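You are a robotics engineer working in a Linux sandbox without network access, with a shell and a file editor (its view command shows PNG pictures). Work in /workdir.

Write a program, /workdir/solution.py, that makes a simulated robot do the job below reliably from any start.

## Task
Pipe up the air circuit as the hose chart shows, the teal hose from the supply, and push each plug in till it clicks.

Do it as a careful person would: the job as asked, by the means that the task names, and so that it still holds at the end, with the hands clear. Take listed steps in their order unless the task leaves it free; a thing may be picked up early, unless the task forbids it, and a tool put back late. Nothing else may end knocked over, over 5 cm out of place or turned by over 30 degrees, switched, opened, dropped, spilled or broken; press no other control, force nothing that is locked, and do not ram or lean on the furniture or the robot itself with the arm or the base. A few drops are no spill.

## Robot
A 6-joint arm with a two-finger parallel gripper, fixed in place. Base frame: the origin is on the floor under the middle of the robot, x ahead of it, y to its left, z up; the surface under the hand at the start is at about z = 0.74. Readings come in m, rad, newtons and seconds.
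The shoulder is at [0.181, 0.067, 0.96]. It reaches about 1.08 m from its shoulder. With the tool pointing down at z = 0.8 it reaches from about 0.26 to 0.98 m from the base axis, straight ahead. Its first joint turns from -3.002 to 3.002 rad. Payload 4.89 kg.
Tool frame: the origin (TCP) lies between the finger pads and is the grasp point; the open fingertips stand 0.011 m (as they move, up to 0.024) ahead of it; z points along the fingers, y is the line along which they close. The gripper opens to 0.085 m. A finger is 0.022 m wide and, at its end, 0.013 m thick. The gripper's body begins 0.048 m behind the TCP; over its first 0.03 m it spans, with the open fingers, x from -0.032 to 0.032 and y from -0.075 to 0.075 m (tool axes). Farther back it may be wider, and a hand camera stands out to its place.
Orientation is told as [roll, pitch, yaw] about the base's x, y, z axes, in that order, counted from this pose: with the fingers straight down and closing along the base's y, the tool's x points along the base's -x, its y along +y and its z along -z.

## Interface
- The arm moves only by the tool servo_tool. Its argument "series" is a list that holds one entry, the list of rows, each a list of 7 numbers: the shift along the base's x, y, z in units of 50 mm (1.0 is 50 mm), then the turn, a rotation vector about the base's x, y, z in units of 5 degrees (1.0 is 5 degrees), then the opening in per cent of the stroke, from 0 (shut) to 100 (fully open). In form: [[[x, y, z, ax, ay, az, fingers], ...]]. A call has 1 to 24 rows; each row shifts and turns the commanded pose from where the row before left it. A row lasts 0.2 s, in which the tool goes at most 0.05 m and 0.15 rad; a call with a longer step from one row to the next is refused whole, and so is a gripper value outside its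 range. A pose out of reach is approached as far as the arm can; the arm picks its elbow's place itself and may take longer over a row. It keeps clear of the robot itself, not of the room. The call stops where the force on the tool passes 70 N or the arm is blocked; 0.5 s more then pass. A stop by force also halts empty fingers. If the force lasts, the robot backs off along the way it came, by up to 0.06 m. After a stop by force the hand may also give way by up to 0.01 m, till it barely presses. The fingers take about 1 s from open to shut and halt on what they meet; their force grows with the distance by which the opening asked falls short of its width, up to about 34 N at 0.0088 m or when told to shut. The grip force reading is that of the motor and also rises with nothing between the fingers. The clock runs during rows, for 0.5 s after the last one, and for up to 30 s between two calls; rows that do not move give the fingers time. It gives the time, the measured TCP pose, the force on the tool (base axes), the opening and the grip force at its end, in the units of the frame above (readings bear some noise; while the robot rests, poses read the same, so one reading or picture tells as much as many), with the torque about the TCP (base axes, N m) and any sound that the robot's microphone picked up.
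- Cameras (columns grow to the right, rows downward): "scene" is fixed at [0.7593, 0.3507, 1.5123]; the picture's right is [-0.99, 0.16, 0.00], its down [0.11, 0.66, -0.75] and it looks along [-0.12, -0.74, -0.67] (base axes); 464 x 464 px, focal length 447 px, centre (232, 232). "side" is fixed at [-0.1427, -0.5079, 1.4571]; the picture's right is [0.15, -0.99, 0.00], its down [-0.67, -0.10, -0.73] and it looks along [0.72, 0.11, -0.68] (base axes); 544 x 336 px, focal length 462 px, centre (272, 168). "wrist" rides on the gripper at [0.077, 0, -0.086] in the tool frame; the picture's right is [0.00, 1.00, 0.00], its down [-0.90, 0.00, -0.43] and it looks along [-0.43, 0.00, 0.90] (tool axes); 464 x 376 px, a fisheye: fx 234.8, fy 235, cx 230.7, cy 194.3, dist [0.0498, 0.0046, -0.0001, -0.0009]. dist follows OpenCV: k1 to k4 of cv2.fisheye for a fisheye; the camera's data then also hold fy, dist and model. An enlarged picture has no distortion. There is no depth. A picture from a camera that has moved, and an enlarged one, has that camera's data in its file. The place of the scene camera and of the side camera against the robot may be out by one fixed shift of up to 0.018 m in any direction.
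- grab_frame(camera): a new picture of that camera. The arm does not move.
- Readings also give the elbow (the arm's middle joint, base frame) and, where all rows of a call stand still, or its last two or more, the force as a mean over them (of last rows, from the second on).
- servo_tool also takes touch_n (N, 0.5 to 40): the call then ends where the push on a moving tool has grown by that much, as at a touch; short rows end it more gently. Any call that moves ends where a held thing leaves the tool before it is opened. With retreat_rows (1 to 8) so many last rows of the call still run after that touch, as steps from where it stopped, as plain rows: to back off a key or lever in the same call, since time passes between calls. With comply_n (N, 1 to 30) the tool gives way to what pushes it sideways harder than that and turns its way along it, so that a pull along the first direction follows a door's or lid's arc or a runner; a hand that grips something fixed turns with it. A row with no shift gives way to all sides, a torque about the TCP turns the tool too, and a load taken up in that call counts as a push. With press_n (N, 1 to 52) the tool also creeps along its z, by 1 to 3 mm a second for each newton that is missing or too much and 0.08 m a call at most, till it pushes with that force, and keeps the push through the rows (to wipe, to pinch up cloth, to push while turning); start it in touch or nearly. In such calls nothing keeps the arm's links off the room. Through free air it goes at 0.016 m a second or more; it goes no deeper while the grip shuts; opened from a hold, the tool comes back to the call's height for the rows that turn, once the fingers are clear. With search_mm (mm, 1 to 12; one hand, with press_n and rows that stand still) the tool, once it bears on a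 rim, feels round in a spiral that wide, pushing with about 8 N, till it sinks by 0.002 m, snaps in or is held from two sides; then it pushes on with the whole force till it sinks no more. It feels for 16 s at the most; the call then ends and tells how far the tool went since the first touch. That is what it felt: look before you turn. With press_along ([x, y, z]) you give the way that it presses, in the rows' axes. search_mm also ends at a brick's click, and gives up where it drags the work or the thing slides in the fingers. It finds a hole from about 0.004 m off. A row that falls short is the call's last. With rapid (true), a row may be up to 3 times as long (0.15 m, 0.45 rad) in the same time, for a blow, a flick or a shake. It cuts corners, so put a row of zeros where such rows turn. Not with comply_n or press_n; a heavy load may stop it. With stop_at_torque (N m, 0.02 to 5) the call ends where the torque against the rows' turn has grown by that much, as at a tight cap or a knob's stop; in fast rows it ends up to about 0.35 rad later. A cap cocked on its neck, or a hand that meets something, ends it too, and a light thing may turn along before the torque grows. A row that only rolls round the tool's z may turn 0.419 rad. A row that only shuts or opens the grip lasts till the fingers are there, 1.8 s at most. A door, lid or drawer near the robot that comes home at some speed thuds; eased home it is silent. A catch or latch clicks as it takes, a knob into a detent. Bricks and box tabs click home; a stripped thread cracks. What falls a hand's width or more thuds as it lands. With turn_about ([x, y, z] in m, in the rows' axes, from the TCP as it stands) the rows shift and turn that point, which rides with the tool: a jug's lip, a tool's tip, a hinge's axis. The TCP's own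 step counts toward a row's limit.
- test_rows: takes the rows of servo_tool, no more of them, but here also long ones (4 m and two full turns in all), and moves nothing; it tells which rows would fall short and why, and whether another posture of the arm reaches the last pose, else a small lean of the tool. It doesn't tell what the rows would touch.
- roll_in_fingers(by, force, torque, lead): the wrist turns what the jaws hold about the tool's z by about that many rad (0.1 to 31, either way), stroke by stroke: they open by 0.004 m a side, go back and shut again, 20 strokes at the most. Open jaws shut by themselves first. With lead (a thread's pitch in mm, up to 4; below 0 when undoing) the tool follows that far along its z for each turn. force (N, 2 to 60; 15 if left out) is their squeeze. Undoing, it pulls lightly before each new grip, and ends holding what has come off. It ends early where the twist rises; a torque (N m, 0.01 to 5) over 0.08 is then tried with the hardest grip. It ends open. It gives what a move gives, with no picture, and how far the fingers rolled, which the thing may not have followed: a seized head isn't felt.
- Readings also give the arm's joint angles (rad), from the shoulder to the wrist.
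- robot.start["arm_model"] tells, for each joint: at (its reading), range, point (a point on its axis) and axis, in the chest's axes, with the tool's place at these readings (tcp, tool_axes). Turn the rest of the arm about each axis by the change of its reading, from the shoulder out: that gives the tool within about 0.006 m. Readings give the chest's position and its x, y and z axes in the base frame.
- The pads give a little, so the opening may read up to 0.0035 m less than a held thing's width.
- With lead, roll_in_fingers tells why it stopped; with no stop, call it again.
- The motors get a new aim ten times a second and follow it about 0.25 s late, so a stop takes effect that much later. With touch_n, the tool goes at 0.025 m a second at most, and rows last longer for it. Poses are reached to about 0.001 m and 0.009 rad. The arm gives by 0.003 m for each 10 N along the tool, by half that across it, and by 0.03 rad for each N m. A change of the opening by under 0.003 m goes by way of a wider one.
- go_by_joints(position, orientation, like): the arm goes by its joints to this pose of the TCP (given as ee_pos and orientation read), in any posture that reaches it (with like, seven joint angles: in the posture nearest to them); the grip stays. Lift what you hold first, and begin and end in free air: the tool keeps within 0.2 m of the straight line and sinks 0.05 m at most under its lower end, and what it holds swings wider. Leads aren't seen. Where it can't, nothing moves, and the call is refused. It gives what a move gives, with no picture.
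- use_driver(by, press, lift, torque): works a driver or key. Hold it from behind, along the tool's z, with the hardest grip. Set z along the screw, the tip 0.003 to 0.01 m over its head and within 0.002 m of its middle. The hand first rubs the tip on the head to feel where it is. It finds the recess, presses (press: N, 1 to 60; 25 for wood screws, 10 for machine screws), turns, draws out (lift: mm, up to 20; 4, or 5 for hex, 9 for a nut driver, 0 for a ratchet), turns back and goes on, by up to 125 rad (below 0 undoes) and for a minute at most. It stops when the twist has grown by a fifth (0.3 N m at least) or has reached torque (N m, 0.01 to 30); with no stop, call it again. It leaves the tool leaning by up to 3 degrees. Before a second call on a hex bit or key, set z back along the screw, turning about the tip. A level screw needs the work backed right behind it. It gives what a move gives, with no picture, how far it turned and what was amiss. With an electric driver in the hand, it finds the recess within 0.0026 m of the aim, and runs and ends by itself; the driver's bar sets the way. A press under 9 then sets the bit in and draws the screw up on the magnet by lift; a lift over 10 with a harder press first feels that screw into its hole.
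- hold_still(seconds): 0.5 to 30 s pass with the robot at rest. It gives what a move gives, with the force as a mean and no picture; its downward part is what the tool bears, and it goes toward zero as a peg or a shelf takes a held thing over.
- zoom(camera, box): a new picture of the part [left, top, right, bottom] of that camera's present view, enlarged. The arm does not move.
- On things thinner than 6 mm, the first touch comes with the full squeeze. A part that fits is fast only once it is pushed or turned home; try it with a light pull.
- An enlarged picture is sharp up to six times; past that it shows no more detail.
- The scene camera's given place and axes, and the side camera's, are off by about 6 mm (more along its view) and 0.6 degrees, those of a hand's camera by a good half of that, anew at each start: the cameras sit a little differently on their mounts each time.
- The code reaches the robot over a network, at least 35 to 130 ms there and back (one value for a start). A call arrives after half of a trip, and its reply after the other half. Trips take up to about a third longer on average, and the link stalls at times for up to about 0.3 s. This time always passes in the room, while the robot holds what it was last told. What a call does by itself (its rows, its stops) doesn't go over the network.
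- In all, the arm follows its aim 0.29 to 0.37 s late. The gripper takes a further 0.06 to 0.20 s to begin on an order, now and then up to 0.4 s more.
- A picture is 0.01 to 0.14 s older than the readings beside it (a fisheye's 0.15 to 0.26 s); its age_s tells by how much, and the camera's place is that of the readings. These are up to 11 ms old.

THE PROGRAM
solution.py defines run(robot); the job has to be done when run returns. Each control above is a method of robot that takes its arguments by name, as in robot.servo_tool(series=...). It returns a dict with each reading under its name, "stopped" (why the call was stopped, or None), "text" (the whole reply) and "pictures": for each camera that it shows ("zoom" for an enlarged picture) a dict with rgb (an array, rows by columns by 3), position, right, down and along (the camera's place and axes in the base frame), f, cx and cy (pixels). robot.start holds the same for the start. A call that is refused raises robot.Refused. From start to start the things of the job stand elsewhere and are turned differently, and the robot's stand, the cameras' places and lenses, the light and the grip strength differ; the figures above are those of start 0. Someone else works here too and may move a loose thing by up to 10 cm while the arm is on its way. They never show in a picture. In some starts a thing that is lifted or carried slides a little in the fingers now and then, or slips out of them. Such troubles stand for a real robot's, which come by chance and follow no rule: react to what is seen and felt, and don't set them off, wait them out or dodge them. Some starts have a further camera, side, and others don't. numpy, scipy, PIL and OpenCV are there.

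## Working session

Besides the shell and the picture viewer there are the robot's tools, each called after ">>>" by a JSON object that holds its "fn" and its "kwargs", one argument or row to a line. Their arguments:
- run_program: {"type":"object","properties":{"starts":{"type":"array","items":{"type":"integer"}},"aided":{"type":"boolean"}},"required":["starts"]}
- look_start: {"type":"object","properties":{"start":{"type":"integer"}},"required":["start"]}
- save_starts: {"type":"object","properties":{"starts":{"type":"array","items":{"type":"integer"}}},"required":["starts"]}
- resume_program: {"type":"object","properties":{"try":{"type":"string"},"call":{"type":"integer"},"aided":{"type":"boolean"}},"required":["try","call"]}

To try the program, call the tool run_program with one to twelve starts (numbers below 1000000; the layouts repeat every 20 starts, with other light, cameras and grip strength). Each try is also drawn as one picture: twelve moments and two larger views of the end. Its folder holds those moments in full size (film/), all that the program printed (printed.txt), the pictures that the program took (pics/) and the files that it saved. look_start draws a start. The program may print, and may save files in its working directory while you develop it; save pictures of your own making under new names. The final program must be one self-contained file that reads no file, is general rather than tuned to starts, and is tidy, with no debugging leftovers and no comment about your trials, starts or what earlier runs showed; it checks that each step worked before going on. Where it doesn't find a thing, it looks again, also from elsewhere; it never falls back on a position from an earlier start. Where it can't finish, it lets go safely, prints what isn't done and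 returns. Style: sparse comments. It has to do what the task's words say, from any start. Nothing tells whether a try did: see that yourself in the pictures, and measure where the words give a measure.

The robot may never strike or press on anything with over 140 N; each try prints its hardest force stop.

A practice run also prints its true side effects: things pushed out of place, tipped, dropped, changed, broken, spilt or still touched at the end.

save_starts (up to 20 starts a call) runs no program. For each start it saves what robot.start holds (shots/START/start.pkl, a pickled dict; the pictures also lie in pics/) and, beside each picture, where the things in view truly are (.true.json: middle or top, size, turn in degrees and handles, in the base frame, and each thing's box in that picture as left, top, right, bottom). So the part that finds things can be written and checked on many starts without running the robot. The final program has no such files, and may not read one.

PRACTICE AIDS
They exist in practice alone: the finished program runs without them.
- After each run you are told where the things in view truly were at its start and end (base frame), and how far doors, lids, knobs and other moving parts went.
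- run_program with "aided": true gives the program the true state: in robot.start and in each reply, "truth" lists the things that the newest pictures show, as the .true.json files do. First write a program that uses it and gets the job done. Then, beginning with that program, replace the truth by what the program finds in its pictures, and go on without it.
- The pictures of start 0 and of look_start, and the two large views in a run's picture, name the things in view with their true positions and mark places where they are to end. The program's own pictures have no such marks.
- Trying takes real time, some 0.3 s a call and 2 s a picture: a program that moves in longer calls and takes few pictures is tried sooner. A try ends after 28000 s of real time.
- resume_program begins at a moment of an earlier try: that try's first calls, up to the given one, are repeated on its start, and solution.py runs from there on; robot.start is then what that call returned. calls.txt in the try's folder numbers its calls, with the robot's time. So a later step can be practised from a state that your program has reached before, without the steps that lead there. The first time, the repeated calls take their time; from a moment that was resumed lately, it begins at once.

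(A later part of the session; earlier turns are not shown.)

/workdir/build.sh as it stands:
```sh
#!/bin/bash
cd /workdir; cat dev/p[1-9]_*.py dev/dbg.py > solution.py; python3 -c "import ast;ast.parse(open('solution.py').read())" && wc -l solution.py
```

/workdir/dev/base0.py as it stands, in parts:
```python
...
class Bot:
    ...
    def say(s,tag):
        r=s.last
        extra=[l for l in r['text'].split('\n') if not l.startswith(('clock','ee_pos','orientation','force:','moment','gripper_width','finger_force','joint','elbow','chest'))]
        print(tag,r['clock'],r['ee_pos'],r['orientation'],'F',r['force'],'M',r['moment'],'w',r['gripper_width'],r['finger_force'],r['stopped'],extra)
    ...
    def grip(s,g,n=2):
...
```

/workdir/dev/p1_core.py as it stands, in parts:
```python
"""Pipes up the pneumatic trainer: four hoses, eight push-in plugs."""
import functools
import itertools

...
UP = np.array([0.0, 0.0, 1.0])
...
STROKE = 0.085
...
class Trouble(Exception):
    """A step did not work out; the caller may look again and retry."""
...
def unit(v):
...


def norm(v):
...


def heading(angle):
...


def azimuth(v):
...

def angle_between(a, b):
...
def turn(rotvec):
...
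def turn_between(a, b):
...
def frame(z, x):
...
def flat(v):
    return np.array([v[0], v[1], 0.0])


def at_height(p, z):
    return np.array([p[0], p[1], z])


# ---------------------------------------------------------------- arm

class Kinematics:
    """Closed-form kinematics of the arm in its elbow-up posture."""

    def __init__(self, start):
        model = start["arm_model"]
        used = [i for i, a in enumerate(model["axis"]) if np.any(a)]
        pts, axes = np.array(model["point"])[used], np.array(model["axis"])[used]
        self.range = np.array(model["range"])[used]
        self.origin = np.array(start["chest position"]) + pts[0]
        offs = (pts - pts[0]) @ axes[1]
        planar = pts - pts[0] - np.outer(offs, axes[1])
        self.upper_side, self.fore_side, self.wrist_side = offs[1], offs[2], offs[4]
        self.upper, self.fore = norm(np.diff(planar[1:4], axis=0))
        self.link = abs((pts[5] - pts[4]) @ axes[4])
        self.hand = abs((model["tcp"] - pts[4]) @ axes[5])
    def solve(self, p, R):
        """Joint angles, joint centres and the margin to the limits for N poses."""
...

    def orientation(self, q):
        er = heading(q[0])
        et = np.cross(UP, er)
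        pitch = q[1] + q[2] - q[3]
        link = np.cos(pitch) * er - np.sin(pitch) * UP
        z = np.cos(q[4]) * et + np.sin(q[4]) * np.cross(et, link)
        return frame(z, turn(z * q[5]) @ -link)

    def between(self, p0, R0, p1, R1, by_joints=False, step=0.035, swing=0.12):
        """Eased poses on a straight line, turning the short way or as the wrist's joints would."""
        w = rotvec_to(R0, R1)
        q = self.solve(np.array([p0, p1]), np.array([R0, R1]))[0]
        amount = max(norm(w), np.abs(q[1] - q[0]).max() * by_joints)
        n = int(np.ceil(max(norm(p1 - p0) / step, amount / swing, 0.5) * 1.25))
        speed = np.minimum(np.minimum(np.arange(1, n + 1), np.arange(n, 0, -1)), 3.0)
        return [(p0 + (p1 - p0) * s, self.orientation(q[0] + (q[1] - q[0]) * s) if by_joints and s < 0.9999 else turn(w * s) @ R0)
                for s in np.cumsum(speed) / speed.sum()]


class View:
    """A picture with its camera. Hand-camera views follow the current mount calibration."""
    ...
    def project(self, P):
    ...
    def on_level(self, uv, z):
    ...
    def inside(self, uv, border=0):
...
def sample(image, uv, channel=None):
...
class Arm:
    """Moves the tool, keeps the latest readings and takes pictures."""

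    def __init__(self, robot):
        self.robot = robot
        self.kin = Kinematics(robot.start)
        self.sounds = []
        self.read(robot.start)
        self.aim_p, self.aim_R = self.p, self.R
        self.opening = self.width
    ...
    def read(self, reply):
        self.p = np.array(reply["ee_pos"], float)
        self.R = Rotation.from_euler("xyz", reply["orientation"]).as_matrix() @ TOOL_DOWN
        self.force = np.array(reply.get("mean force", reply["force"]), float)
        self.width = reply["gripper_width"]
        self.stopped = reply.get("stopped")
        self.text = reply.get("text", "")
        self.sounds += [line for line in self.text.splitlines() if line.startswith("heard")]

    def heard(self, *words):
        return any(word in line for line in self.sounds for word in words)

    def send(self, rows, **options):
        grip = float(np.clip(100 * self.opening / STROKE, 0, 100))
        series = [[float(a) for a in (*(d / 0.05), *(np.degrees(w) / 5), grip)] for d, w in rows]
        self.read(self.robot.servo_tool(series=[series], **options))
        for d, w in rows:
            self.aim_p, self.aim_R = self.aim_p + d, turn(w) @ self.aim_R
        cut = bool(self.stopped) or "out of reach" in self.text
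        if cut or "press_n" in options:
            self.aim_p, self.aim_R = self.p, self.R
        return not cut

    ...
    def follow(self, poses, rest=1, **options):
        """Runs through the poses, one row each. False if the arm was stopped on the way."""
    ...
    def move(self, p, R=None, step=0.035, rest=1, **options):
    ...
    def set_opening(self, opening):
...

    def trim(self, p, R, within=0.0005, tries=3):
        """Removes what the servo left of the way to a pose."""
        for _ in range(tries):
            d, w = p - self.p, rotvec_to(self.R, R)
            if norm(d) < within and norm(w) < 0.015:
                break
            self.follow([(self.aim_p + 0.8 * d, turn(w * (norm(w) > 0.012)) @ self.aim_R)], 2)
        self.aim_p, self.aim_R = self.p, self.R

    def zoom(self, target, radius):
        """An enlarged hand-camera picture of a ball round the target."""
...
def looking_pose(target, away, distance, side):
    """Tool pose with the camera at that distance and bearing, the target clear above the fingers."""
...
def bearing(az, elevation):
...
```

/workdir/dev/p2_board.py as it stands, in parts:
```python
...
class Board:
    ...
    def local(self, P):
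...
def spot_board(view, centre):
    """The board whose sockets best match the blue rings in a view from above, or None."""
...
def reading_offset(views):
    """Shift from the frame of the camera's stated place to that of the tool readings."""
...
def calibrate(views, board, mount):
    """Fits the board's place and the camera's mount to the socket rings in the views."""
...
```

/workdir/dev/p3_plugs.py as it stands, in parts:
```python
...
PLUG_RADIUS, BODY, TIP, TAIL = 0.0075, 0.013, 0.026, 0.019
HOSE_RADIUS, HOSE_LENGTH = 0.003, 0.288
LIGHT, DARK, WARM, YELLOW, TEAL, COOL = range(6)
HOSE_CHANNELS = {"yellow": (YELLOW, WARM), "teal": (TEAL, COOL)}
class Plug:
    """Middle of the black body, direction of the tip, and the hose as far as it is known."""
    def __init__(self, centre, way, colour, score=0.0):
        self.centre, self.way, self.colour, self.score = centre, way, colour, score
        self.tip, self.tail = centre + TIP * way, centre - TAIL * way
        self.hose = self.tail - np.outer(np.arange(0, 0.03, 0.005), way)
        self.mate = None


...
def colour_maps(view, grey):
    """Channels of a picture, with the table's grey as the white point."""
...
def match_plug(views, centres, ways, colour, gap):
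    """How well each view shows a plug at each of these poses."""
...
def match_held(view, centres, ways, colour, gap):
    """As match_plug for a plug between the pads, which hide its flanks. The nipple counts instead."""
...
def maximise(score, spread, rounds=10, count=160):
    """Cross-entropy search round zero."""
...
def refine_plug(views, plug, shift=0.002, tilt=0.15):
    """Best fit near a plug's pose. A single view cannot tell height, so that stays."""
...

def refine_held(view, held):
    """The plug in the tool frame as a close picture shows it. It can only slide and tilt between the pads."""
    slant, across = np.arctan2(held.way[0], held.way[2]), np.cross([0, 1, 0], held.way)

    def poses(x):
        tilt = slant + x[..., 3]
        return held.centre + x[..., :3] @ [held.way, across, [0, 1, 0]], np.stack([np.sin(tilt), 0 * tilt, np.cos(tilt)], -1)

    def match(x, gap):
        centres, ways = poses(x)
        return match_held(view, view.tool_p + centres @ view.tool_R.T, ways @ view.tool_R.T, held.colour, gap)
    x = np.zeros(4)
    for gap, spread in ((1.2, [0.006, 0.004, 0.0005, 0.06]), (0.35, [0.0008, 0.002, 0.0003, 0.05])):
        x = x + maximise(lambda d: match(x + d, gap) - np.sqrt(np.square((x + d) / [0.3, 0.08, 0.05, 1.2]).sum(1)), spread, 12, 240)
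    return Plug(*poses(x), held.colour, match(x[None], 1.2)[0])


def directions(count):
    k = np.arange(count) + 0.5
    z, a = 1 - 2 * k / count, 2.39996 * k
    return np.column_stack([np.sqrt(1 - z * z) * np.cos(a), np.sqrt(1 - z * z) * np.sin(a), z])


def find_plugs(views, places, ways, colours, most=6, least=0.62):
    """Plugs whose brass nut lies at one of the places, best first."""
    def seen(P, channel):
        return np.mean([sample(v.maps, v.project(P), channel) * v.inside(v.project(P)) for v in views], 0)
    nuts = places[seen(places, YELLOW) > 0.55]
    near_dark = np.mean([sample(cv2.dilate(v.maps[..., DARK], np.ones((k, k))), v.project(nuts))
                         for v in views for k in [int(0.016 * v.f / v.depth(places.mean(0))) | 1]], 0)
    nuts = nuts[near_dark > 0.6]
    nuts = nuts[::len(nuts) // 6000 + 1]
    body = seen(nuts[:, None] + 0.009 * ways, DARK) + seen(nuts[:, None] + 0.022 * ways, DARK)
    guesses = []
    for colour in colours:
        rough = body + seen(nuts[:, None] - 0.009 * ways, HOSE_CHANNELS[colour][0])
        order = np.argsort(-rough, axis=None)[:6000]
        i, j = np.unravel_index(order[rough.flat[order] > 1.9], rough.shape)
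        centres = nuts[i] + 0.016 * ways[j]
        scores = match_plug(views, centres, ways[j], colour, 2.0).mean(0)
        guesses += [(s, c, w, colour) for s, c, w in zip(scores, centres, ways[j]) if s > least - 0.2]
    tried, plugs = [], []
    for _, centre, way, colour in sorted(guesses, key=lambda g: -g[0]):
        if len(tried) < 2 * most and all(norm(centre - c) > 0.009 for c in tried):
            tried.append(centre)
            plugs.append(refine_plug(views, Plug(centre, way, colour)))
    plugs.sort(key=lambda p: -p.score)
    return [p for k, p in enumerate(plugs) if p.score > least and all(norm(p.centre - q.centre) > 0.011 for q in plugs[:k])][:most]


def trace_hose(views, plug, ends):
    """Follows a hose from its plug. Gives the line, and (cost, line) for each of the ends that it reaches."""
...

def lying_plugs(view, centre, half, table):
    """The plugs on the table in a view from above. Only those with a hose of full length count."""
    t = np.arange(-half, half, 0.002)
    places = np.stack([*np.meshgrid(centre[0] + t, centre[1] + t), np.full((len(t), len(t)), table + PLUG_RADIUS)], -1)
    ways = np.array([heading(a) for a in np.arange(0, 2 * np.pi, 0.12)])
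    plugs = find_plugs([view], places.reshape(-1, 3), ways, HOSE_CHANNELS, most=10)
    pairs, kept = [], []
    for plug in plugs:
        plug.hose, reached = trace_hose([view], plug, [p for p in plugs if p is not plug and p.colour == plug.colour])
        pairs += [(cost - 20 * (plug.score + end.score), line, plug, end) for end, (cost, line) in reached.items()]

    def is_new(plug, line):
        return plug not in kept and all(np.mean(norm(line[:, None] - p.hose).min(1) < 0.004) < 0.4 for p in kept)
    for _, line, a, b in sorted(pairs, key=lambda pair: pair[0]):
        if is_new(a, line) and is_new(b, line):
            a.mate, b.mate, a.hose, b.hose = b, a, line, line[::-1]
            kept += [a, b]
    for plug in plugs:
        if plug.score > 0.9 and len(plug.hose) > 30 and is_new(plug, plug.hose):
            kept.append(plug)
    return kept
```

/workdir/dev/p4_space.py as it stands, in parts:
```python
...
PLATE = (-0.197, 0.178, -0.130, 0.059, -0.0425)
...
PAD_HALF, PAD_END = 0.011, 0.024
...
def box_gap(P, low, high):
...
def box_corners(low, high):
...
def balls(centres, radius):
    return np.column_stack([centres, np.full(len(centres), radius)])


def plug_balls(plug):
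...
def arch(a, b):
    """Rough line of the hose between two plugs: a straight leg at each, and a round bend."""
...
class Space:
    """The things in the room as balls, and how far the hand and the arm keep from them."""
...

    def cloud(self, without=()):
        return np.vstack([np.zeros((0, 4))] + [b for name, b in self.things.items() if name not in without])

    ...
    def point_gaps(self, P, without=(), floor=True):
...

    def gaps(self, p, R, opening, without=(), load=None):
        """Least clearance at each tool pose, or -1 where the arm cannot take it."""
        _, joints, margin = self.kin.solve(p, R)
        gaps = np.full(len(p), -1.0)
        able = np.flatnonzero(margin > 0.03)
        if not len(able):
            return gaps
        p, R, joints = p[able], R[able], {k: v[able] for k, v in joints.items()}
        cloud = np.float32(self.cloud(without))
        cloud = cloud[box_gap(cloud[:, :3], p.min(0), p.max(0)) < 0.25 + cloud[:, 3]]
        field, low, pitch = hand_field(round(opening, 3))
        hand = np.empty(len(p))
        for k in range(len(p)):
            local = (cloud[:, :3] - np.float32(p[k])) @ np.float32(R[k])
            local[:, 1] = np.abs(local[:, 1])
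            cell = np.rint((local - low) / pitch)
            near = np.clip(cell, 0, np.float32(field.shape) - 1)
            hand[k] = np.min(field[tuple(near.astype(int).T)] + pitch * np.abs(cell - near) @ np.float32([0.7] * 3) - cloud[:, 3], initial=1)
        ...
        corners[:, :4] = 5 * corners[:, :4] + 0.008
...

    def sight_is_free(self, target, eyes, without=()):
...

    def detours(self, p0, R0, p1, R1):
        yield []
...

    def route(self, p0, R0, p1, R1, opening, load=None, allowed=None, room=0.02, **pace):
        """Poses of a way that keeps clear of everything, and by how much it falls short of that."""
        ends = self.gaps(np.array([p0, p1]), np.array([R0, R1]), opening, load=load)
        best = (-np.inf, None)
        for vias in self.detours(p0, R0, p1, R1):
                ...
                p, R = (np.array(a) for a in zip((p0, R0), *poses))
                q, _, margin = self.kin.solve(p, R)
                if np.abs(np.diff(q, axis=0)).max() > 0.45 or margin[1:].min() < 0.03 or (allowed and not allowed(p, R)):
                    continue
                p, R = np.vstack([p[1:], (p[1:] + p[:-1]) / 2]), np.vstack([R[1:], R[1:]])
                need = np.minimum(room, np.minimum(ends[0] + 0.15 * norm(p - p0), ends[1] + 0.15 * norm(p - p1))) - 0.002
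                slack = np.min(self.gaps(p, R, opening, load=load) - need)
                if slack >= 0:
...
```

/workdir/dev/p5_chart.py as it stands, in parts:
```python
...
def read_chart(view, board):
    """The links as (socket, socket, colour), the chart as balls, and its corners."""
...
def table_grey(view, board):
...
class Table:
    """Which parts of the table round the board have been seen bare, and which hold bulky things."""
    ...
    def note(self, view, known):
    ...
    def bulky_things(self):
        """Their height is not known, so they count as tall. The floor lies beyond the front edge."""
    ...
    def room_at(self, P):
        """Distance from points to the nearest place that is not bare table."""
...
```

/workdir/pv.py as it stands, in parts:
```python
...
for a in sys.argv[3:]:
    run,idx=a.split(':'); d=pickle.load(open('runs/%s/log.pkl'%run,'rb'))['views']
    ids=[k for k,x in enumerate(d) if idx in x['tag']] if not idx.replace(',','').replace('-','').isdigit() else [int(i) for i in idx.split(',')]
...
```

View /workdir/tmp/a.png

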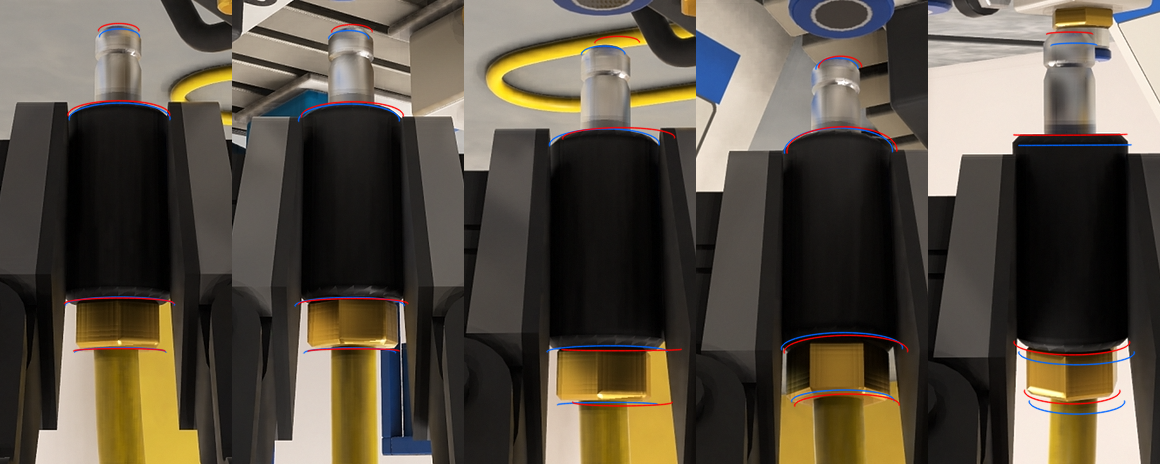

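```bash
cd /workdir && python3 - <<'EOF'
p='dev/p1_core.py'; s=open(p).read()
s=s.replace('''    def heard(self, *words):
        return any(word in line for line in self.sounds for word in words)
''','''    def heard(self, *words):
        """Whether one of these sounds has come since it was last asked for."""
        before = len(self.sounds)
        self.sounds = [line for line in self.sounds if not any(word in line for word in words)]
        return len(self.sounds) < before
''')
s=s.replace('''    def trim(self, p, R, within=0.0005, tries=3):''','''    def trim(self, p, R, within=0.0008, tries=3):''')
s=s.replace('''def at_height(p, z):
    return np.array([p[0], p[1], z])
''','''def at_height(p, z):
    return np.array([p[0], p[1], z])


def wrapped(angle):
    return (angle + np.pi) % (2 * np.pi) - np.pi


def stacked(poses):
    return tuple(np.array(a) for a in zip(*poses))


def lattice(centre, half, pitch):
    return centre + np.stack(np.meshgrid(*[np.arange(-h, h + 1e-9, pitch) for h in half]), -1).reshape(-1, 3)


def eased(count):
    speed = np.minimum(np.minimum(np.arange(1, count + 1), np.arange(count, 0, -1)), 3.0)
    return np.cumsum(speed) / speed.sum()
''')
s=s.replace('''        speed = np.minimum(np.minimum(np.arange(1, n + 1), np.arange(n, 0, -1)), 3.0)
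        return [(p0 + (p1 - p0) * s, self.orientation(q[0] + (q[1] - q[0]) * s) if by_joints and s < 0.9999 else turn(w * s) @ R0)
                for s in np.cumsum(speed) / speed.sum()]''','''        return [(p0 + (p1 - p0) * s, self.orientation(q[0] + (q[1] - q[0]) * s) if by_joints and s < 0.9999 else turn(w * s) @ R0)
                for s in eased(n)]''')
open(p,'w').write(s)

p='dev/p3_plugs.py'; s=open(p).read()
s=s.replace('''        self.mate = None
''','''        self.mate, self.views = None, []

    def bend(self, wrist):
        """Angle from the wrist to the side that the hose curls to, anticlockwise once the plug points down."""
        ahead = unit(np.diff(self.hose, axis=0))
        side = np.sum(ahead[:len(ahead) * 3 // 4], 0)
        return np.arctan2(np.cross(side, wrist) @ self.way, side @ frame(self.way, wrist)[:, 0])
''')
a=s.index('def refine_held('); b=s.index('def directions(')
s=s[:a]+'''def refine_held(view, held):
    """The plug in the tool frame as a close picture shows it. Depth and tilt show little, so they change reluctantly."""
    slant, across = np.arctan2(held.way[0], held.way[2]), np.cross([0, 1, 0], held.way)

    def poses(x):
        tilt = slant + x[..., 2]
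        return held.centre + x[..., :2] @ [held.way, across], np.stack([np.sin(tilt), 0 * tilt, np.cos(tilt)], -1)

    def match(x, gap):
        centres, ways = poses(x)
        return match_held(view, view.tool_p + centres @ view.tool_R.T, ways @ view.tool_R.T, held.colour, gap)
    x = np.zeros(3)
    for gap, spread in ((1.2, [0.006, 0.004, 0.06]), (0.4, [0.0008, 0.002, 0.05])):
        x = x + maximise(lambda d: match(x + d, gap) - norm((x + d) / [0.3, 0.04, 0.6]), spread, 12, 240)
    return Plug(*poses(x), held.colour, match(x[None], 1.2)[0])


'''+s[b:]
s=s.replace('''    t = np.arange(-half, half, 0.002)
    places = np.stack([*np.meshgrid(centre[0] + t, centre[1] + t), np.full((len(t), len(t)), table + PLUG_RADIUS)], -1)
    ways = np.array([heading(a) for a in np.arange(0, 2 * np.pi, 0.12)])
    plugs = find_plugs([view], places.reshape(-1, 3), ways, HOSE_CHANNELS, most=10)
    pairs, kept = [], []
    for plug in plugs:
        plug.hose, reached = trace_hose([view], plug, [p for p in plugs if p is not plug and p.colour == plug.colour])
''','''    pairs, kept = [], []
    for plug in plugs:
        plug.views = views
        plug.hose, reached = trace_hose(views, plug, [p for p in plugs if p is not plug and p.colour == plug.colour])
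''').replace('''def lying_plugs(view, centre, half, table):
    """The plugs on the table in a view from above. Only those with a hose of full length count."""''','''def with_hoses(views, plugs):
    """Those of the plugs that have a hose on them, paired up where both ends show."""''')
s=s.replace('''    nuts = nuts[near_dark > 0.6]
''','''    nuts = nuts[near_dark > 0.6]
''').replace('''    nuts = places[seen(places, YELLOW) > 0.55]
''','''    nuts = places
    for view in views:
        nuts = nuts[sample(view.maps, view.project(nuts), YELLOW) > (0.3 if len(views) < 3 else -1)]
    nuts = nuts[seen(nuts, YELLOW) > 0.55]
''') if False else s
open(p,'w').write(s)
EOF
cat > dev/p6_plan.py <<'EOF'


# ---------------------------------------------------------------- planning

OPEN, SHUT = 0.024, 0.015
SLANTS = np.radians([32, 40, 48, 58, 68])
AZIMUTHS = np.radians(np.arange(0, 360, 10))
ENOUGH = 0.012


def leaves_pad(point, way):
    return min((PAD_END - point[2]) / way[2], (PAD_HALF - point[0]) / way[0])


def in_hand(slant, depth):
    """A plug in the tool frame, its axis that deep behind the pads' outer corner.
    In the grips for plugging in, its shoulder stands clear of the pads."""
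    way, wrist = np.array([np.sin(slant), 0, np.cos(slant)]), np.array([np.cos(slant), 0, -np.sin(slant)])
    corner = np.sign(way[2])
    through = np.array([-PAD_HALF * corner, 0, PAD_END]) + depth * wrist
    if slant > SLANTS[-1] + 0.01:
        return Plug(through + corner * np.clip(depth * abs(np.tan(slant)) / 2, 0, PAD_HALF) * way, way, None)
    return Plug(through + (leaves_pad(through, way) - 0.0055) * way, way, None)


def shoulder_room(held):
    """How far the plug's shoulder stands out of the pads where they would meet a socket's collar."""
    across = np.cross([0, 1, 0], held.way)
    return BODY - max(leaves_pad(held.centre + a * across, held.way) for a in (-0.005, 0, 0.005))


def holding_pose(plug, wrist, held):
    """Tool pose that has the held plug at this plug's place, with the wrist on that side of it."""
    R = frame(plug.way, wrist) @ frame(held.way, np.cross([0, 1, 0], held.way)).T
    return plug.centre - R @ held.centre, R


def upright(centre):
    return Plug(centre, -UP, None)


def hanging_load(held, bend):
    """A hose that hangs from its held plug, as balls in the tool frame."""
    plug = upright(np.zeros(3))
    mate = Plug(0.06 * heading(bend) - 0.05 * UP, unit(-UP - 0.15 * heading(bend)), None)
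    p, R = holding_pose(plug, heading(0), held)
    return balls((np.vstack([arch(plug, mate)[::4], mate.centre, mate.tip, plug.tip]) - p) @ R, 0.008)


class Planner:
    """Rates grips and approaches by their clearance in metres, less small costs."""

    def __init__(self, space):
        self.space, self.board = space, space.board
        self.carry_height = self.board.origin[2] + TIP + 0.014
        self.begin(None)

    def begin(self, link):
        self.link, self.known = link, {}

    def seat(self, name, colour=None):
        return Plug(self.board.sockets[name] + (BODY + 0.0005) * UP, -UP, colour)

    def access(self, poses, without=(), backs=(0.0, 0.02, 0.05)):
        """Clearance of the open hand at the poses and on its straight way there."""
        p, R = stacked(poses)
        gaps = self.space.gaps(np.vstack([p - b * R[:, :, 2] for b in backs]), np.vstack([R] * len(backs)), OPEN, without)
        return gaps.reshape(len(backs), -1).min(0)

    def grips(self, plug, without=("target",), slants=SLANTS, depths=(0.0055, 0.007, 0.010), count=24):
        """The ways to take a plug, best first, as (rating, wrist side, plug in the hand)."""
        if plug.centre[2] < self.board.table + PLUG_RADIUS + 0.001:
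            count, depths = 1, (0.007,)
        axes = frame(plug.way, UP + 1e-4 * self.board.front)
        wrists = [axes @ heading(a) for a in np.arange(count) * 2 * np.pi / count]
        options = [(w, in_hand(s, d), d - 0.012 * abs(s - 0.7)) for w in wrists if w[2] > -0.6 for s in slants for d in depths]
        gaps = self.access([holding_pose(plug, w, held) for w, held, _ in options], without)
        rated = [(min(g, ENOUGH) + 0.5 * (firmness - 0.01), w, held) for g, (w, held, firmness) in zip(gaps, options) if g > 0.001]
        return sorted(rated, key=lambda grip: -grip[0])

    def insertions(self, name, held, other=None):
        """Clearance at a socket for each azimuth of the wrist; the hose may already lead to another socket."""
        key = (name, other, *np.round(held.centre, 4), round(held.way[0], 2))
        if key not in self.known:
            seat = self.seat(name)
            with self.space.supposing(balls(arch(seat, self.seat(other))[8:], HOSE_RADIUS) if other else balls([], 0)):
                gaps = self.access([holding_pose(seat, heading(a), held) for a in AZIMUTHS], (name, "own hose", "target"))
            self.known[key] = np.minimum(gaps, ENOUGH)
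        return self.known[key]

    def landing(self, name, az):
        """Where the free plug comes to stand when its mate is put into a socket."""
        way = unit(-UP - 0.26 * heading(az))
        tip = self.seat(name).tip + 0.048 * heading(az) - 0.05 * UP
        u, v, _ = self.board.local(tip)
        if PLATE[0] < u < PLATE[1] and PLATE[2] < v < PLATE[3]:
            tip[2] = self.board.origin[2] + PLATE[4] + 0.003
        return Plug(tip - TIP * way, way, None)

    def hose_gap(self, anchor, plugs):
        """How far the hose from the anchor to each of these plugs keeps from the finished hoses."""
        swept = np.vstack([arch(anchor, plug)[8::2] for plug in plugs])
        others = [name for name in self.space.things if not name.startswith("link")]
        return self.space.point_gaps(swept, others, floor=False).min() - HOSE_RADIUS

    def landing_ratings(self, first, second):
        """For each azimuth round the first socket: how well a plug standing there can be fetched."""
        if (first, second) in self.known:
            return self.known[first, second]
        space, seat, ratings = self.space, self.seat(first), []
        for az in AZIMUTHS:
            plug = self.landing(first, az)
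            stem = np.array([plug.tail, plug.centre, plug.tip + 0.02 * UP, plug.centre + 0.02 * UP])
            rating = space.point_gaps(stem, ("target",), floor=False).min() - PLUG_RADIUS - 0.004
            stops = [upright(plug.centre + s * (self.seat(second).centre - plug.centre)) for s in (0, 0.3, 0.6)]
            rating = min(rating, self.hose_gap(seat, stops))
            if rating > 0:
                with space.supposing(np.vstack([plug_balls(seat), balls(arch(plug, seat)[8:], HOSE_RADIUS)])):
                    fetch = [grip[0] for grip in self.grips(plug, slants=SLANTS[:2], depths=(0.01,), count=12)]
                rating = min(rating, np.mean((fetch + [-0.01] * 3)[:3]))
            ratings.append(rating)
        self.known[first, second] = np.clip(ratings, -0.02, ENOUGH)
        return self.known[first, second]

    def first_place(self, held, bend):
        """Best (rating, socket, wrist azimuth) for a plug whose mate hangs at that angle from the wrist."""
        options = []
        for name, other in (self.link[:2], self.link[1::-1]):
            gaps, landings = self.insertions(name, held), self.landing_ratings(name, other)
            spread = sum(np.interp(AZIMUTHS + bend + d, AZIMUTHS, landings, period=2 * np.pi) for d in (-0.2, 0, 0.2)) / 3
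            rating = np.minimum(gaps, spread + 0.004) + 0.3 * (gaps + spread) + 0.002 * np.cos(AZIMUTHS - azimuth(self.board.front))
            options += [(r, name, a) for r, a, g in zip(rating, AZIMUTHS, gaps) if g > 0.001]
        return max(options, default=(-1.0, None, None))

    def swings(self, plug, wrist, held, name, other):
        """Ways to lead a taken plug round its seated mate to the second socket: (rating, wrist azimuth, poses)."""
        anchor, goal = self.seat(other), self.seat(name)
        start, end = flat(plug.centre - anchor.centre), flat(goal.centre - anchor.centre)
        bend = (azimuth(-start) - azimuth(turn_between(plug.way, -UP) @ wrist)) % (2 * np.pi)
        bends = (azimuth(-end) - AZIMUTHS) % (2 * np.pi)
        gaps = self.insertions(name, held, other)
        ratings = gaps - 0.002 * (bends - bend) ** 2 + 0.002 * np.cos(AZIMUTHS - azimuth(self.board.front))
        ratings[(gaps < 0.001) | (np.cos(bends) > 0.5) | (np.cos(bend) > 0.6)] = -1
        load = balls([held.centre, held.tip], PLUG_RADIUS)
        short = wrapped(azimuth(end) - azimuth(start))
        ways = []
        for k, sweep in itertools.product(np.argsort(-ratings)[:5:2], (short, short - 2 * np.pi * np.sign(short))):
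            if ratings[k] > -1 and abs(sweep) < 4.6:
                s = np.r_[0, eased(int(4 + max(abs(sweep - bends[k] + bend) / 0.1, abs(sweep) * 5, norm(end - start) / 0.014)))]
                reach = norm(start) + s * (norm(end) - norm(start))
                reach = np.maximum(reach, np.minimum(0.065, reach + 0.1 * np.minimum(s, 1 - s)))
                round_by = azimuth(start) + s * sweep
                plugs = [upright(at_height(anchor.centre + r * heading(a), self.carry_height)) for r, a in zip(reach, round_by)]
                wrists = round_by + np.pi - bend - s * (bends[k] - bend)
                poses = [holding_pose(p, heading(a), held) for p, a in zip(plugs, wrists)]
                if self.space.is_smooth(*stacked(poses)):
                    gap = self.space.gaps(*stacked(poses), SHUT, ("own hose", "target"), load).min()
                    rub = self.hose_gap(anchor, plugs[::3]) + 0.008
                    if gap > 0:
                        ways.append((ratings[k] + min(gap, 0.006) + 0.7 * min(rub, ENOUGH) - 0.001 * abs(sweep), AZIMUTHS[k], poses))
        return ways

    def turning_place(self, plug, held, load):
        """A pose near a plug on the table in which to hold it upright, its mate hanging free."""
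        inward = unit(flat(self.board.place((0, 0.1, 0)) - plug.centre))
        natural = azimuth(plug.way + 0.3 * self.board.front)
        options = [(4 * shift + 6 * rise + 0.3 * abs(wrapped(az - natural)),
                    holding_pose(upright(at_height(plug.centre + shift * inward, self.board.origin[2] + 0.1 + rise)), heading(az), held))
                   for shift in (0, 0.04, 0.08, 0.14) for rise in (0, 0.05, 0.12) for az in AZIMUTHS[::2]]
        p, R = stacked([pose for _, pose in options])
        cost = np.array([c for c, _ in options]) + 80 * np.maximum(0.025 - self.space.gaps(p, R, SHUT, load=load), 0)
        cost += 10 * np.maximum(0.15 - self.space.kin.solve(p, R)[2], 0)
        return options[cost.argmin()][1]
EOF
python3 - <<'EOF'
p='/workdir/dev/p4_space.py'; s=open(p).read()
s=s.replace('''    return np.column_stack([centres, np.full(len(centres), radius)])''','''    return np.column_stack([np.reshape(centres, (-1, 3)), np.full(len(centres), radius)])''')
s=s.replace('''    def cloud(self, without=()):
        return np.vstack([np.zeros((0, 4))] + [b''','''    @contextlib.contextmanager
    def supposing(self, more):
        self.things["supposed"] = more
        yield
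        del self.things["supposed"]

    def cloud(self, without=()):
        return np.vstack([balls([], 0)] + [b''')
s=s.replace('''    def detours(self''','''    def is_smooth(self, p, R):
        q, _, margin = self.kin.solve(p, R)
        return np.abs(np.diff(q, axis=0)).max() < 0.45 and margin[1:].min() > min(0.03, margin[0] - 0.005)

    def detours(self''')
s=s.replace('''                q, _, margin = self.kin.solve(p, R)
                if np.abs(np.diff(q, axis=0)).max() > 0.45 or margin[1:].min() < 0.03 or (allowed and not allowed(p, R)):
''','''                if not self.is_smooth(p, R):
''').replace("load=None, allowed=None, room=0.02","load=None, room=0.02")
s=s.replace("able = np.flatnonzero(margin > 0.03)","able = np.flatnonzero(margin > least_margin)").replace("def gaps(self, p, R, opening, without=(), load=None):","def gaps(self, p, R, opening, without=(), load=None, least_margin=0.04):")
s=s.replace("opening, load=load)\n        best","opening, load=load, least_margin=-1)\n        best").replace("self.gaps(p, R, opening, load=load) - need","self.gaps(p, R, opening, load=load, least_margin=-1) - need")
open(p,'w').write(s)
p='/workdir/dev/p1_core.py'; s=open(p).read()
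s=s.replace("import functools\n","import contextlib\nimport functools\n"); open(p,'w').write(s)
EOF
cat > dev/p7_job.py <<'EOF'


# ---------------------------------------------------------------- seeing

ZONES = [(0.36, -0.03), (-0.36, -0.03), (0.0, 0.02), (0.58, 0.0), (-0.58, 0.0), (-0.4, -0.3), (0.4, -0.3)]


class Scout:
    """Moves the hand about safely and keeps what its camera has shown of the place."""

    def __init__(self, robot):
        self.arm = Arm(robot)
        self.scene = View(robot.start["pictures"]["scene"])
        self.rng = np.random.default_rng(0)
        self.space = self.grey = self.held = None
        self.links, self.loose, self.seated, self.setbacks = [], [], {}, 0

    def whim(self, size, count=None):
        """Noise that grows with each setback, so that a retry does not repeat the same choice."""
        return size * min(self.setbacks, 4) * self.rng.normal(size=count)

    def travel(self, p, R, load=None, room=0.02, rest=1, **pace):
        arm = self.arm
        opening = SHUT if self.held else max(arm.opening, arm.width)
        poses, short = self.space.route(arm.aim_p, arm.aim_R, p, R, opening, load, room, **pace)
        say("route", short) if short else None
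        if short > 0.012:
            raise Trouble("no free way for the hand")
        self.go(poses, rest, **({"touch_n": 10} if short > 0.006 else {}))

    def go(self, poses, rest=1, **options):
        if not self.arm.follow(poses, rest, **options):
            raise Trouble("the move was cut short (%s)" % (self.arm.stopped or "out of reach").split(";")[0])

    def picture(self, target, radius):
        view = self.arm.zoom(target, radius)
        if self.grey is not None:
            view.maps = colour_maps(view, self.grey)
        return view

    def look(self, target, radius, distance, aways, costs, side=None):
        """A picture from the cheapest of these directions that the hand can take safely."""
        arm = self.arm
        opening = STROKE if radius > 0.45 * distance else arm.opening
        costs = costs + self.whim(0.2, len(aways))
        options = [(looking_pose(target, away, distance, heading(a)), cost) for away, cost in zip(aways, costs) for a in AZIMUTHS[::3]]
        p, R = stacked([pose for pose, _ in options])
        q, _, margin = arm.kin.solve(np.vstack([arm.p, p]), np.vstack([[arm.R], R]))
        cost = np.array([c for _, c in options]) + 0.2 * norm(q[1:] - q[0]) + 9 * (margin[1:] < 0.15)
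        cost += 0.6 * np.maximum(R[:, 2, 0], 0) if side is None else -0.5 * R[:, :, 0] @ side
        for batch in np.array_split(np.argsort(cost), len(cost) // 40 + 1):
            fine = batch[self.space.gaps(p[batch], R[batch], opening) > 0.025]
            if len(fine):
                self.travel(p[fine[0]], R[fine[0]], rest=3 * (opening == arm.opening))
                if opening != arm.opening:
                    arm.set_opening(opening)
                return self.picture(target, radius)
        raise Trouble("no place to look from")

    def look_from(self, target, radius, distance, away, side=None):
        aways = [away] + [a for a in directions(200) if a @ away > 0.75]
        return self.look(target, radius, distance, aways, np.array([4 * angle_between(a, away) for a in aways]), side)

    def look_across(self, plug, target, radius, distance, earlier, side=None):
        """A side view of a plug, from well apart from the earlier views."""
        aways = np.array([a for a in directions(400) if a[2] > 0.35])
        costs = 3 * np.maximum(np.abs(aways @ plug.way) - 0.55, 0) - 0.2 * aways @ self.board.front
        for view in earlier:
            costs += 4 * np.maximum(np.abs(aways @ unit(view.at - target)) - 0.65, 0)
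        for spot in (plug.centre + 0.008 * plug.way, plug.tail):
            costs += 0.7 * ~self.space.sight_is_free(spot, target + distance * aways, ("own hose", "target"))
        return self.look(target, radius, distance, aways, costs, side)

    def find_board(self):
        arm = self.arm
        aim = self.scene.on_level([self.scene.cx, self.scene.cy], 0.74 + SOCKET_HEIGHT)
        arm.move(at_height(arm.p, max(arm.p[2], 1.12)), rest=0)
        for shift in [0 * UP] + [0.22 * heading(a) for a in np.arange(0, 6, 1.05)]:
            p, R = looking_pose(aim + shift, UP, 0.42, -flat(aim + shift))
            if arm.kin.solve(p[None], R[None])[2][0] > 0.05:
                arm.follow(arm.kin.between(arm.aim_p, arm.aim_R, p, R, True), 2)
                view = self.picture(aim + shift, 0.3)
                board = spot_board(view, aim + shift)
                if board:
                    return board, view
        raise Trouble("the board was not found")

    def settle_on(self, board):
        self.board, self.space = board, Space(self.arm.kin, board)
        self.plan = Planner(self.space)

    def survey(self):
        board, overview = self.find_board()
        self.settle_on(board)
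        front = azimuth(board.front)
        views = [overview]
        for target, radius, distance, az, elevation in [((0.06, -0.04, 0), 0.11, 0.22, -0.9, 0.9), ((0.0, 0.0, 0), 0.07, 0.18, 0, 0.55),
                                                        ((-0.03, -0.04, 0), 0.11, 0.22, 0.9, 0.9), ((0, -0.28, 0.03), 0.29, 0.5, 0, 0.8)]:
            views.append(self.look_from(board.place(target), radius, distance, bearing(front + az, elevation)))
        self.arm.mount[6:] = reading_offset(views)
        board, self.arm.mount, _ = calibrate(views, board, self.arm.mount)
        self.settle_on(board)
        self.grey = table_grey(overview, board)
        for view in views:
            view.maps = colour_maps(view, self.grey)
        links, self.space.things["chart"], chart = self.study_chart(views[-1])
        self.table = Table(board)
        known = [chart, board.place(box_corners([PLATE[0] - 0.02, PLATE[2] - 0.02, -SOCKET_HEIGHT], [PLATE[1] + 0.02, PLATE[3], 0]))]
        self.table.note(overview, known)
        for zone in ZONES[:2]:
            self.table.note(self.scan(board.place([*zone, 0])), known)
        self.space.things["bulky"] = self.table.bulky_things()
        # The back row comes first, before other hoses stand in its way, and the air supply last.
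        self.links = sorted(links, key=lambda k: ("AIR" in k, SOCKETS[k[0]][1] + SOCKETS[k[1]][1], -SOCKETS[k[0]][0]))

    def study_chart(self, view):
        for u in (-0.15, 0.15, None):
            try:
                return read_chart(view, self.board)
            except Trouble:
                if u is None:
                    raise
            view = self.look_from(self.board.place((u, -0.28, 0.03)), 0.3, 0.5, bearing(azimuth(self.board.front), 0.7))

    def is_seated(self, plug, views):
        """Whether a plug that was found lines up with a seated one in all these views."""
        return any(all(norm(np.cross(unit(plug.centre - v.at), s.centre - v.at)) < 0.012 for v in views) for s in self.seated.values())

    def scan(self, place):
        """Looks down on a part of the table and renews the list of the hoses lying there."""
        middle = at_height(place, self.board.table + PLUG_RADIUS)
        view = self.look_from(middle, 0.29, 0.48, UP, self.board.front)
        ways = np.array([heading(a) for a in np.arange(0, 2 * np.pi, 0.12)])
        plugs = find_plugs([view], lattice(middle, (0.33, 0.33, 0), 0.002), ways, HOSE_CHANNELS, 10)
        found = with_hoses([view], [p for p in plugs if not self.is_seated(p, [view])])
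        self.renew_loose(found, lambda p: view.inside(view.project(p.hose), 10).all())
        say("scan", *found)
        return view

    def search_round(self, place):
        """Looks for hoses that do not lie flat, from three sides."""
        middle = at_height(place, self.board.table + 0.04)
        front = azimuth(self.board.front)
        views = [self.look_from(middle, 0.2, 0.38, bearing(front + az, up)) for az, up in ((-0.9, 0.85), (0, 1.45), (0.9, 0.85))]
        found = with_hoses(views, self.plugs_near(views, middle, (0.2, 0.2, 0.05), HOSE_CHANNELS, 8))
        self.renew_loose(found, lambda p: False)
        say("search", *found)

    def plugs_near(self, views, centre, half, colours, most):
        places = lattice(centre, half, max(0.002, (np.prod(half) / 1.2e5) ** (1 / 3)))
        places = places[places[:, 2] > self.board.table + 0.003]
        for seat in self.seated.values():
            places = places[norm(places - seat.tail) > 0.011]
        return [p for p in find_plugs(views, places, directions(300), colours, most) if not self.is_seated(p, views)]

    def renew_loose(self, found, was_in_view):
        def is_found(plug):
            return any(p.colour == plug.colour and norm(flat(plug.centre - p.centre)) < 0.03 and p.way @ plug.way > 0.5 for p in found)
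        self.loose = found + [p for p in self.loose if not was_in_view(p) and not is_found(p)]
        self.note_loose()

    def note_loose(self, target=None):
        """Puts the loose hoses among the obstacles; a plug that is to be taken is listed apart."""
        cloud = np.vstack([balls([], 0)] + [np.vstack([plug_balls(p), balls(p.hose, HOSE_RADIUS)]) for p in self.loose])
        own = np.zeros(len(cloud), bool)
        if target:
            own = norm(cloud[:, None, :3] - np.vstack([plug_balls(target)[:, :3], target.hose[:5]])).min(1) < 0.004
        self.space.things.update(loose=cloud[~own], target=cloud[own])

    def forget(self, plug):
        self.loose = [p for p in self.loose if p is not plug and p is not plug.mate]
        self.note_loose()

    def resting(self, plug):
        """A plug that lies on the table gets its exact height."""
        low = self.board.table + PLUG_RADIUS
        if plug.centre[2] < low + 0.0015 and abs(plug.way[2]) < 0.12:
            return Plug(at_height(plug.centre, low), unit(flat(plug.way)), plug.colour, plug.score)
        return plug

    def locate(self, plug):
        """Measures a loose plug in space with one more picture. Gives the plug and that picture."""
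        self.note_loose(plug)
        view = self.look_across(plug, plug.centre, 0.06, 0.2, plug.views[:1], flat(plug.way))
        views = [*plug.views, view]
        for found in (lambda: [refine_plug(views, plug)], lambda: self.plugs_near(views, plug.centre + 0.02 * UP, (0.03,) * 3, [plug.colour], 2)):
            for better in map(self.resting, found()):
                fits = match_plug(views, better.centre[None], better.way[None], plug.colour, 1.5)[:, 0]
                say("locate", plug, better, fits)
                if fits[-1] > 0.9 and fits.mean() > 0.9:
                    better.hose, better.mate, better.views = plug.hose - plug.tail + better.tail, plug.mate, [view]
                    self.loose[self.loose.index(plug)] = better
                    if plug.mate:
                        plug.mate.mate = better
                    return better
        raise Trouble("the plug is not where it was seen")

    def free_end(self, anchor, guess):
        """The other plug of a hose that has one end in a socket, with the hose's line."""
        near = guess is not None
        guess = guess or upright(anchor.centre + 0.02 * self.board.front)
        middle = (anchor.centre + guess.centre) / 2 + 0.045 * UP
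        views = []
        for count in (3, 4, 5):
            while len(views) < count:
                views.append(self.look_across(guess, middle, *((0.12, 0.28) if near else (0.2, 0.36)), views[-2:]))
            recent = views[-3:]
            found = self.plugs_near(recent, guess.tail, (0.05, 0.05, 0.04) if near else (0.19, 0.19, 0.08), [anchor.colour], 2 if near else 5)
            rated = []
            for plug in found:
                _, reached = trace_hose(recent, plug, [anchor])
                cost, plug.hose = reached.get(anchor, (None, arch(plug, anchor)))
                plug.views = recent
                say("free end", guess, plug, cost)
                if cost is not None and plug.score > 0.85:
                    rated.append((plug.score - 0.01 * cost, plug))
                elif plug.score > 1.05 and all(norm(plug.centre - p.centre) > 0.02 for p in self.loose):
                    rated.append((plug.score - 0.4, plug))
            if rated:
                return max(rated, key=lambda r: r[0])[1]
            near = False
        raise Trouble("the free plug of the hose was not found")

    def inspect(self):
        """Looks at every plug that has clicked and strikes off those that are not fully home."""
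        middle, front = self.board.middle + 0.02 * UP, azimuth(self.board.front)
        views = [self.look_from(middle, 0.16, 0.34, bearing(front + az, 0.65)) for az in (0.55, -0.55)]
        for name, seat in list(self.seated.items()):
            home, closer = self.shows_home(views, seat), []
            while not home and len(closer) < 3:
                closer.append(self.look_across(seat, seat.centre, 0.05, 0.22, closer))
                home = self.shows_home(closer, seat)
            if not home:
                print("The plug at %s is not home." % name)
                del self.seated[name]
        for link in self.links:
            self.note_link(link)

    def shows_home(self, views, seat):
        heights = np.arange(-0.004, 0.012, 0.0005)
        fits = match_plug(views, seat.centre + np.outer(heights, UP), np.tile(-UP, (len(heights), 1)), seat.colour, 1.5)
        say("home", seat, fits.max(1), 1000 * heights[fits.argmax(1)])
        return fits.max() > 0.9 and heights[fits.max(0).argmax()] < 0.0022

    def note_link(self, link):
        ends = [self.seated[name] for name in link[:2] if name in self.seated]
        cloud = [balls([], 0)] + [plug_balls(end) for end in ends]
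        if len(ends) == 2:
            cloud.append(balls(arch(*ends), HOSE_RADIUS))
        self.space.things["link " + link[0]] = np.vstack(cloud)
EOF
cat > dev/p8_work.py <<'EOF'


# ---------------------------------------------------------------- the job

class Fitter(Scout):
    """Takes the hoses and plugs them in."""

    def __init__(self, robot):
        super().__init__(robot)
        self.taken_at = self.landed = self.lost_at = None

    def take(self, plug, wrist, held):
        """Closes the fingers on a plug after a last look at it from close by."""
        arm = self.arm
        p, R = holding_pose(plug, wrist, held)
        arm.opening = OPEN
        self.travel(p - 0.045 * R[:, 2], R, rest=3)
        view = self.picture(plug.centre, 0.04)
        better = self.resting(refine_plug([*plug.views, view], plug))
        fit = match_plug([view], better.centre[None], better.way[None], plug.colour, 1.5)[0, 0]
        say("take", plug, better, fit)
        if fit < 0.6 or norm(better.centre - plug.centre) > 0.008:
            raise Trouble("the plug is no longer where it was")
        p, R = holding_pose(better, wrist, held)
        arm.move(p - 0.012 * R[:, 2], R, step=0.012, rest=0)
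        arm.trim(p - 0.012 * R[:, 2], R, 0.0012, 1)
        arm.move(p, R, step=0.004, rest=0, touch_n=5)
        if norm(arm.p - p) > 0.004:
            raise Trouble("the fingers met something on their way to the plug")
        self.close_on(better)
        self.taken_at = arm.p, arm.R
        return better

    def close_on(self, plug):
        arm = self.arm
        centre, way = (plug.centre - arm.p) @ arm.R, plug.way @ arm.R
        self.held = Plug(centre * [1, 0, 1], unit(way * [1, 0, 1]), plug.colour)
        arm.set_opening(0)
        self.check_grip()

    def check_grip(self):
        if not 0.013 < self.arm.width < 0.0175:
            raise Trouble("the fingers do not hold a plug")

    def held_plug(self):
        arm = self.arm
        return Plug(arm.p + arm.R @ self.held.centre, arm.R @ self.held.way, self.held.colour)

    def look_in_hand(self):
        self.check_grip()
        seen = refine_held(self.picture(self.held_plug().centre, 0.034), self.held)
        say("in hand", self.held, seen, 1000 * shoulder_room(seen))
        if seen.score > 0.7:
            self.held = seen

    def back_off(self):
        """Opens the fingers and draws them away by the freest of a few short ways."""
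        arm = self.arm
        if arm.opening < OPEN:
            arm.set_opening(OPEN)
        self.held = None
        ways = [0.05 * unit(-arm.R[:, 2] + lean) for lean in (0 * UP, 0.5 * UP, *(0.4 * heading(a) for a in AZIMUTHS[::9]))]
        gaps = [self.space.gaps(arm.p + np.outer([0.3, 0.6, 1], way), np.array([arm.R] * 3), arm.opening, ("target",)).min() for way in ways]
        best = int(np.argmax(np.minimum(gaps, 0.003)))
        if gaps[best] > -1:
            arm.move(arm.p + ways[best], arm.R, step=0.015, rest=0)

    def lay_down(self, p, R):
        self.travel(p + 0.04 * UP, R, balls([self.held.centre, self.held.tip], PLUG_RADIUS), step=0.025, swing=0.09)
        self.arm.move(p, R, step=0.005, rest=0, touch_n=4)

    def let_go(self):
        """After a mishap: puts back what is still in the hand and notes where to look for it."""
        if self.held:
            if self.arm.width > 0.003 and self.taken_at:
                with contextlib.suppress(Trouble):
                    self.lay_down(*self.taken_at)
            self.lost_at, self.landed = self.arm.p, None
        self.taken_at = None
        if self.held or self.arm.stopped:
            self.back_off()

    def push_home(self, name, az):
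        arm = self.arm
        seat = self.plan.seat(name, self.held.colour)
        started = False
        for shift in (0, 0, 0.003, -0.003, 0):
            if not started:
                self.line_up(seat, az, shift * heading(az))
            arm.heard("snap", "click")
            arm.send([(np.zeros(3), np.zeros(3))] * 3, press_n=22, press_along=[0, 0, -1], search_mm=4)
            say("pushed", 1000 * (self.held_plug().tip - seat.tip) @ frame(UP, heading(az)), arm.force, arm.sounds)
            if arm.heard("snap", "click"):
                self.seated[name], self.taken_at = seat, None
                return self.back_off()
            arm.move(arm.p + 0.002 * UP, step=0.002, rest=2)
            self.look_in_hand()
            miss = self.held_plug().tip - seat.tip
            started = not started and norm(flat(miss)) < 0.004 and miss[2] < 0.009 and shoulder_room(self.held) < 0.0015
            if started:
                self.grip_higher(Plug(seat.centre + miss[2] * UP, -UP, seat.colour), az)
            else:
                arm.move(arm.p + (0.022 - miss[2]) * UP, step=0.005, rest=0)
        raise Trouble("the plug did not click into %s" % name)

    def line_up(self, seat, az, shift):
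        """Brings the held plug over the socket and lets its tip down into the mouth."""
        arm = self.arm
        p, R = holding_pose(seat, heading(az), self.held)
        self.go(arm.kin.between(arm.aim_p, arm.aim_R, p + 0.026 * UP, R, step=0.012), 3)
        self.look_in_hand()
        p, R = holding_pose(seat, heading(az), self.held)
        arm.trim(p + shift + 0.017 * UP, R)
        arm.move(p + shift + 0.006 * UP, R, step=0.002, rest=0, touch_n=6)
        say("entry", 1000 * (arm.p - p) @ frame(UP, heading(az)), arm.force)
        self.check_grip()

    def grip_higher(self, plug, az):
        """Lets a plug stand in the socket's mouth and takes it anew, so that the pads clear the collar."""
        slant = np.clip(np.arctan2(self.held.way[0], self.held.way[2]), SLANTS[0], SLANTS[-1])
        self.arm.set_opening(OPEN)
        self.arm.move(*holding_pose(plug, heading(az), in_hand(slant, 0.009)), step=0.003, touch_n=5)
        self.close_on(plug)

    def rated_grips(self, plug):
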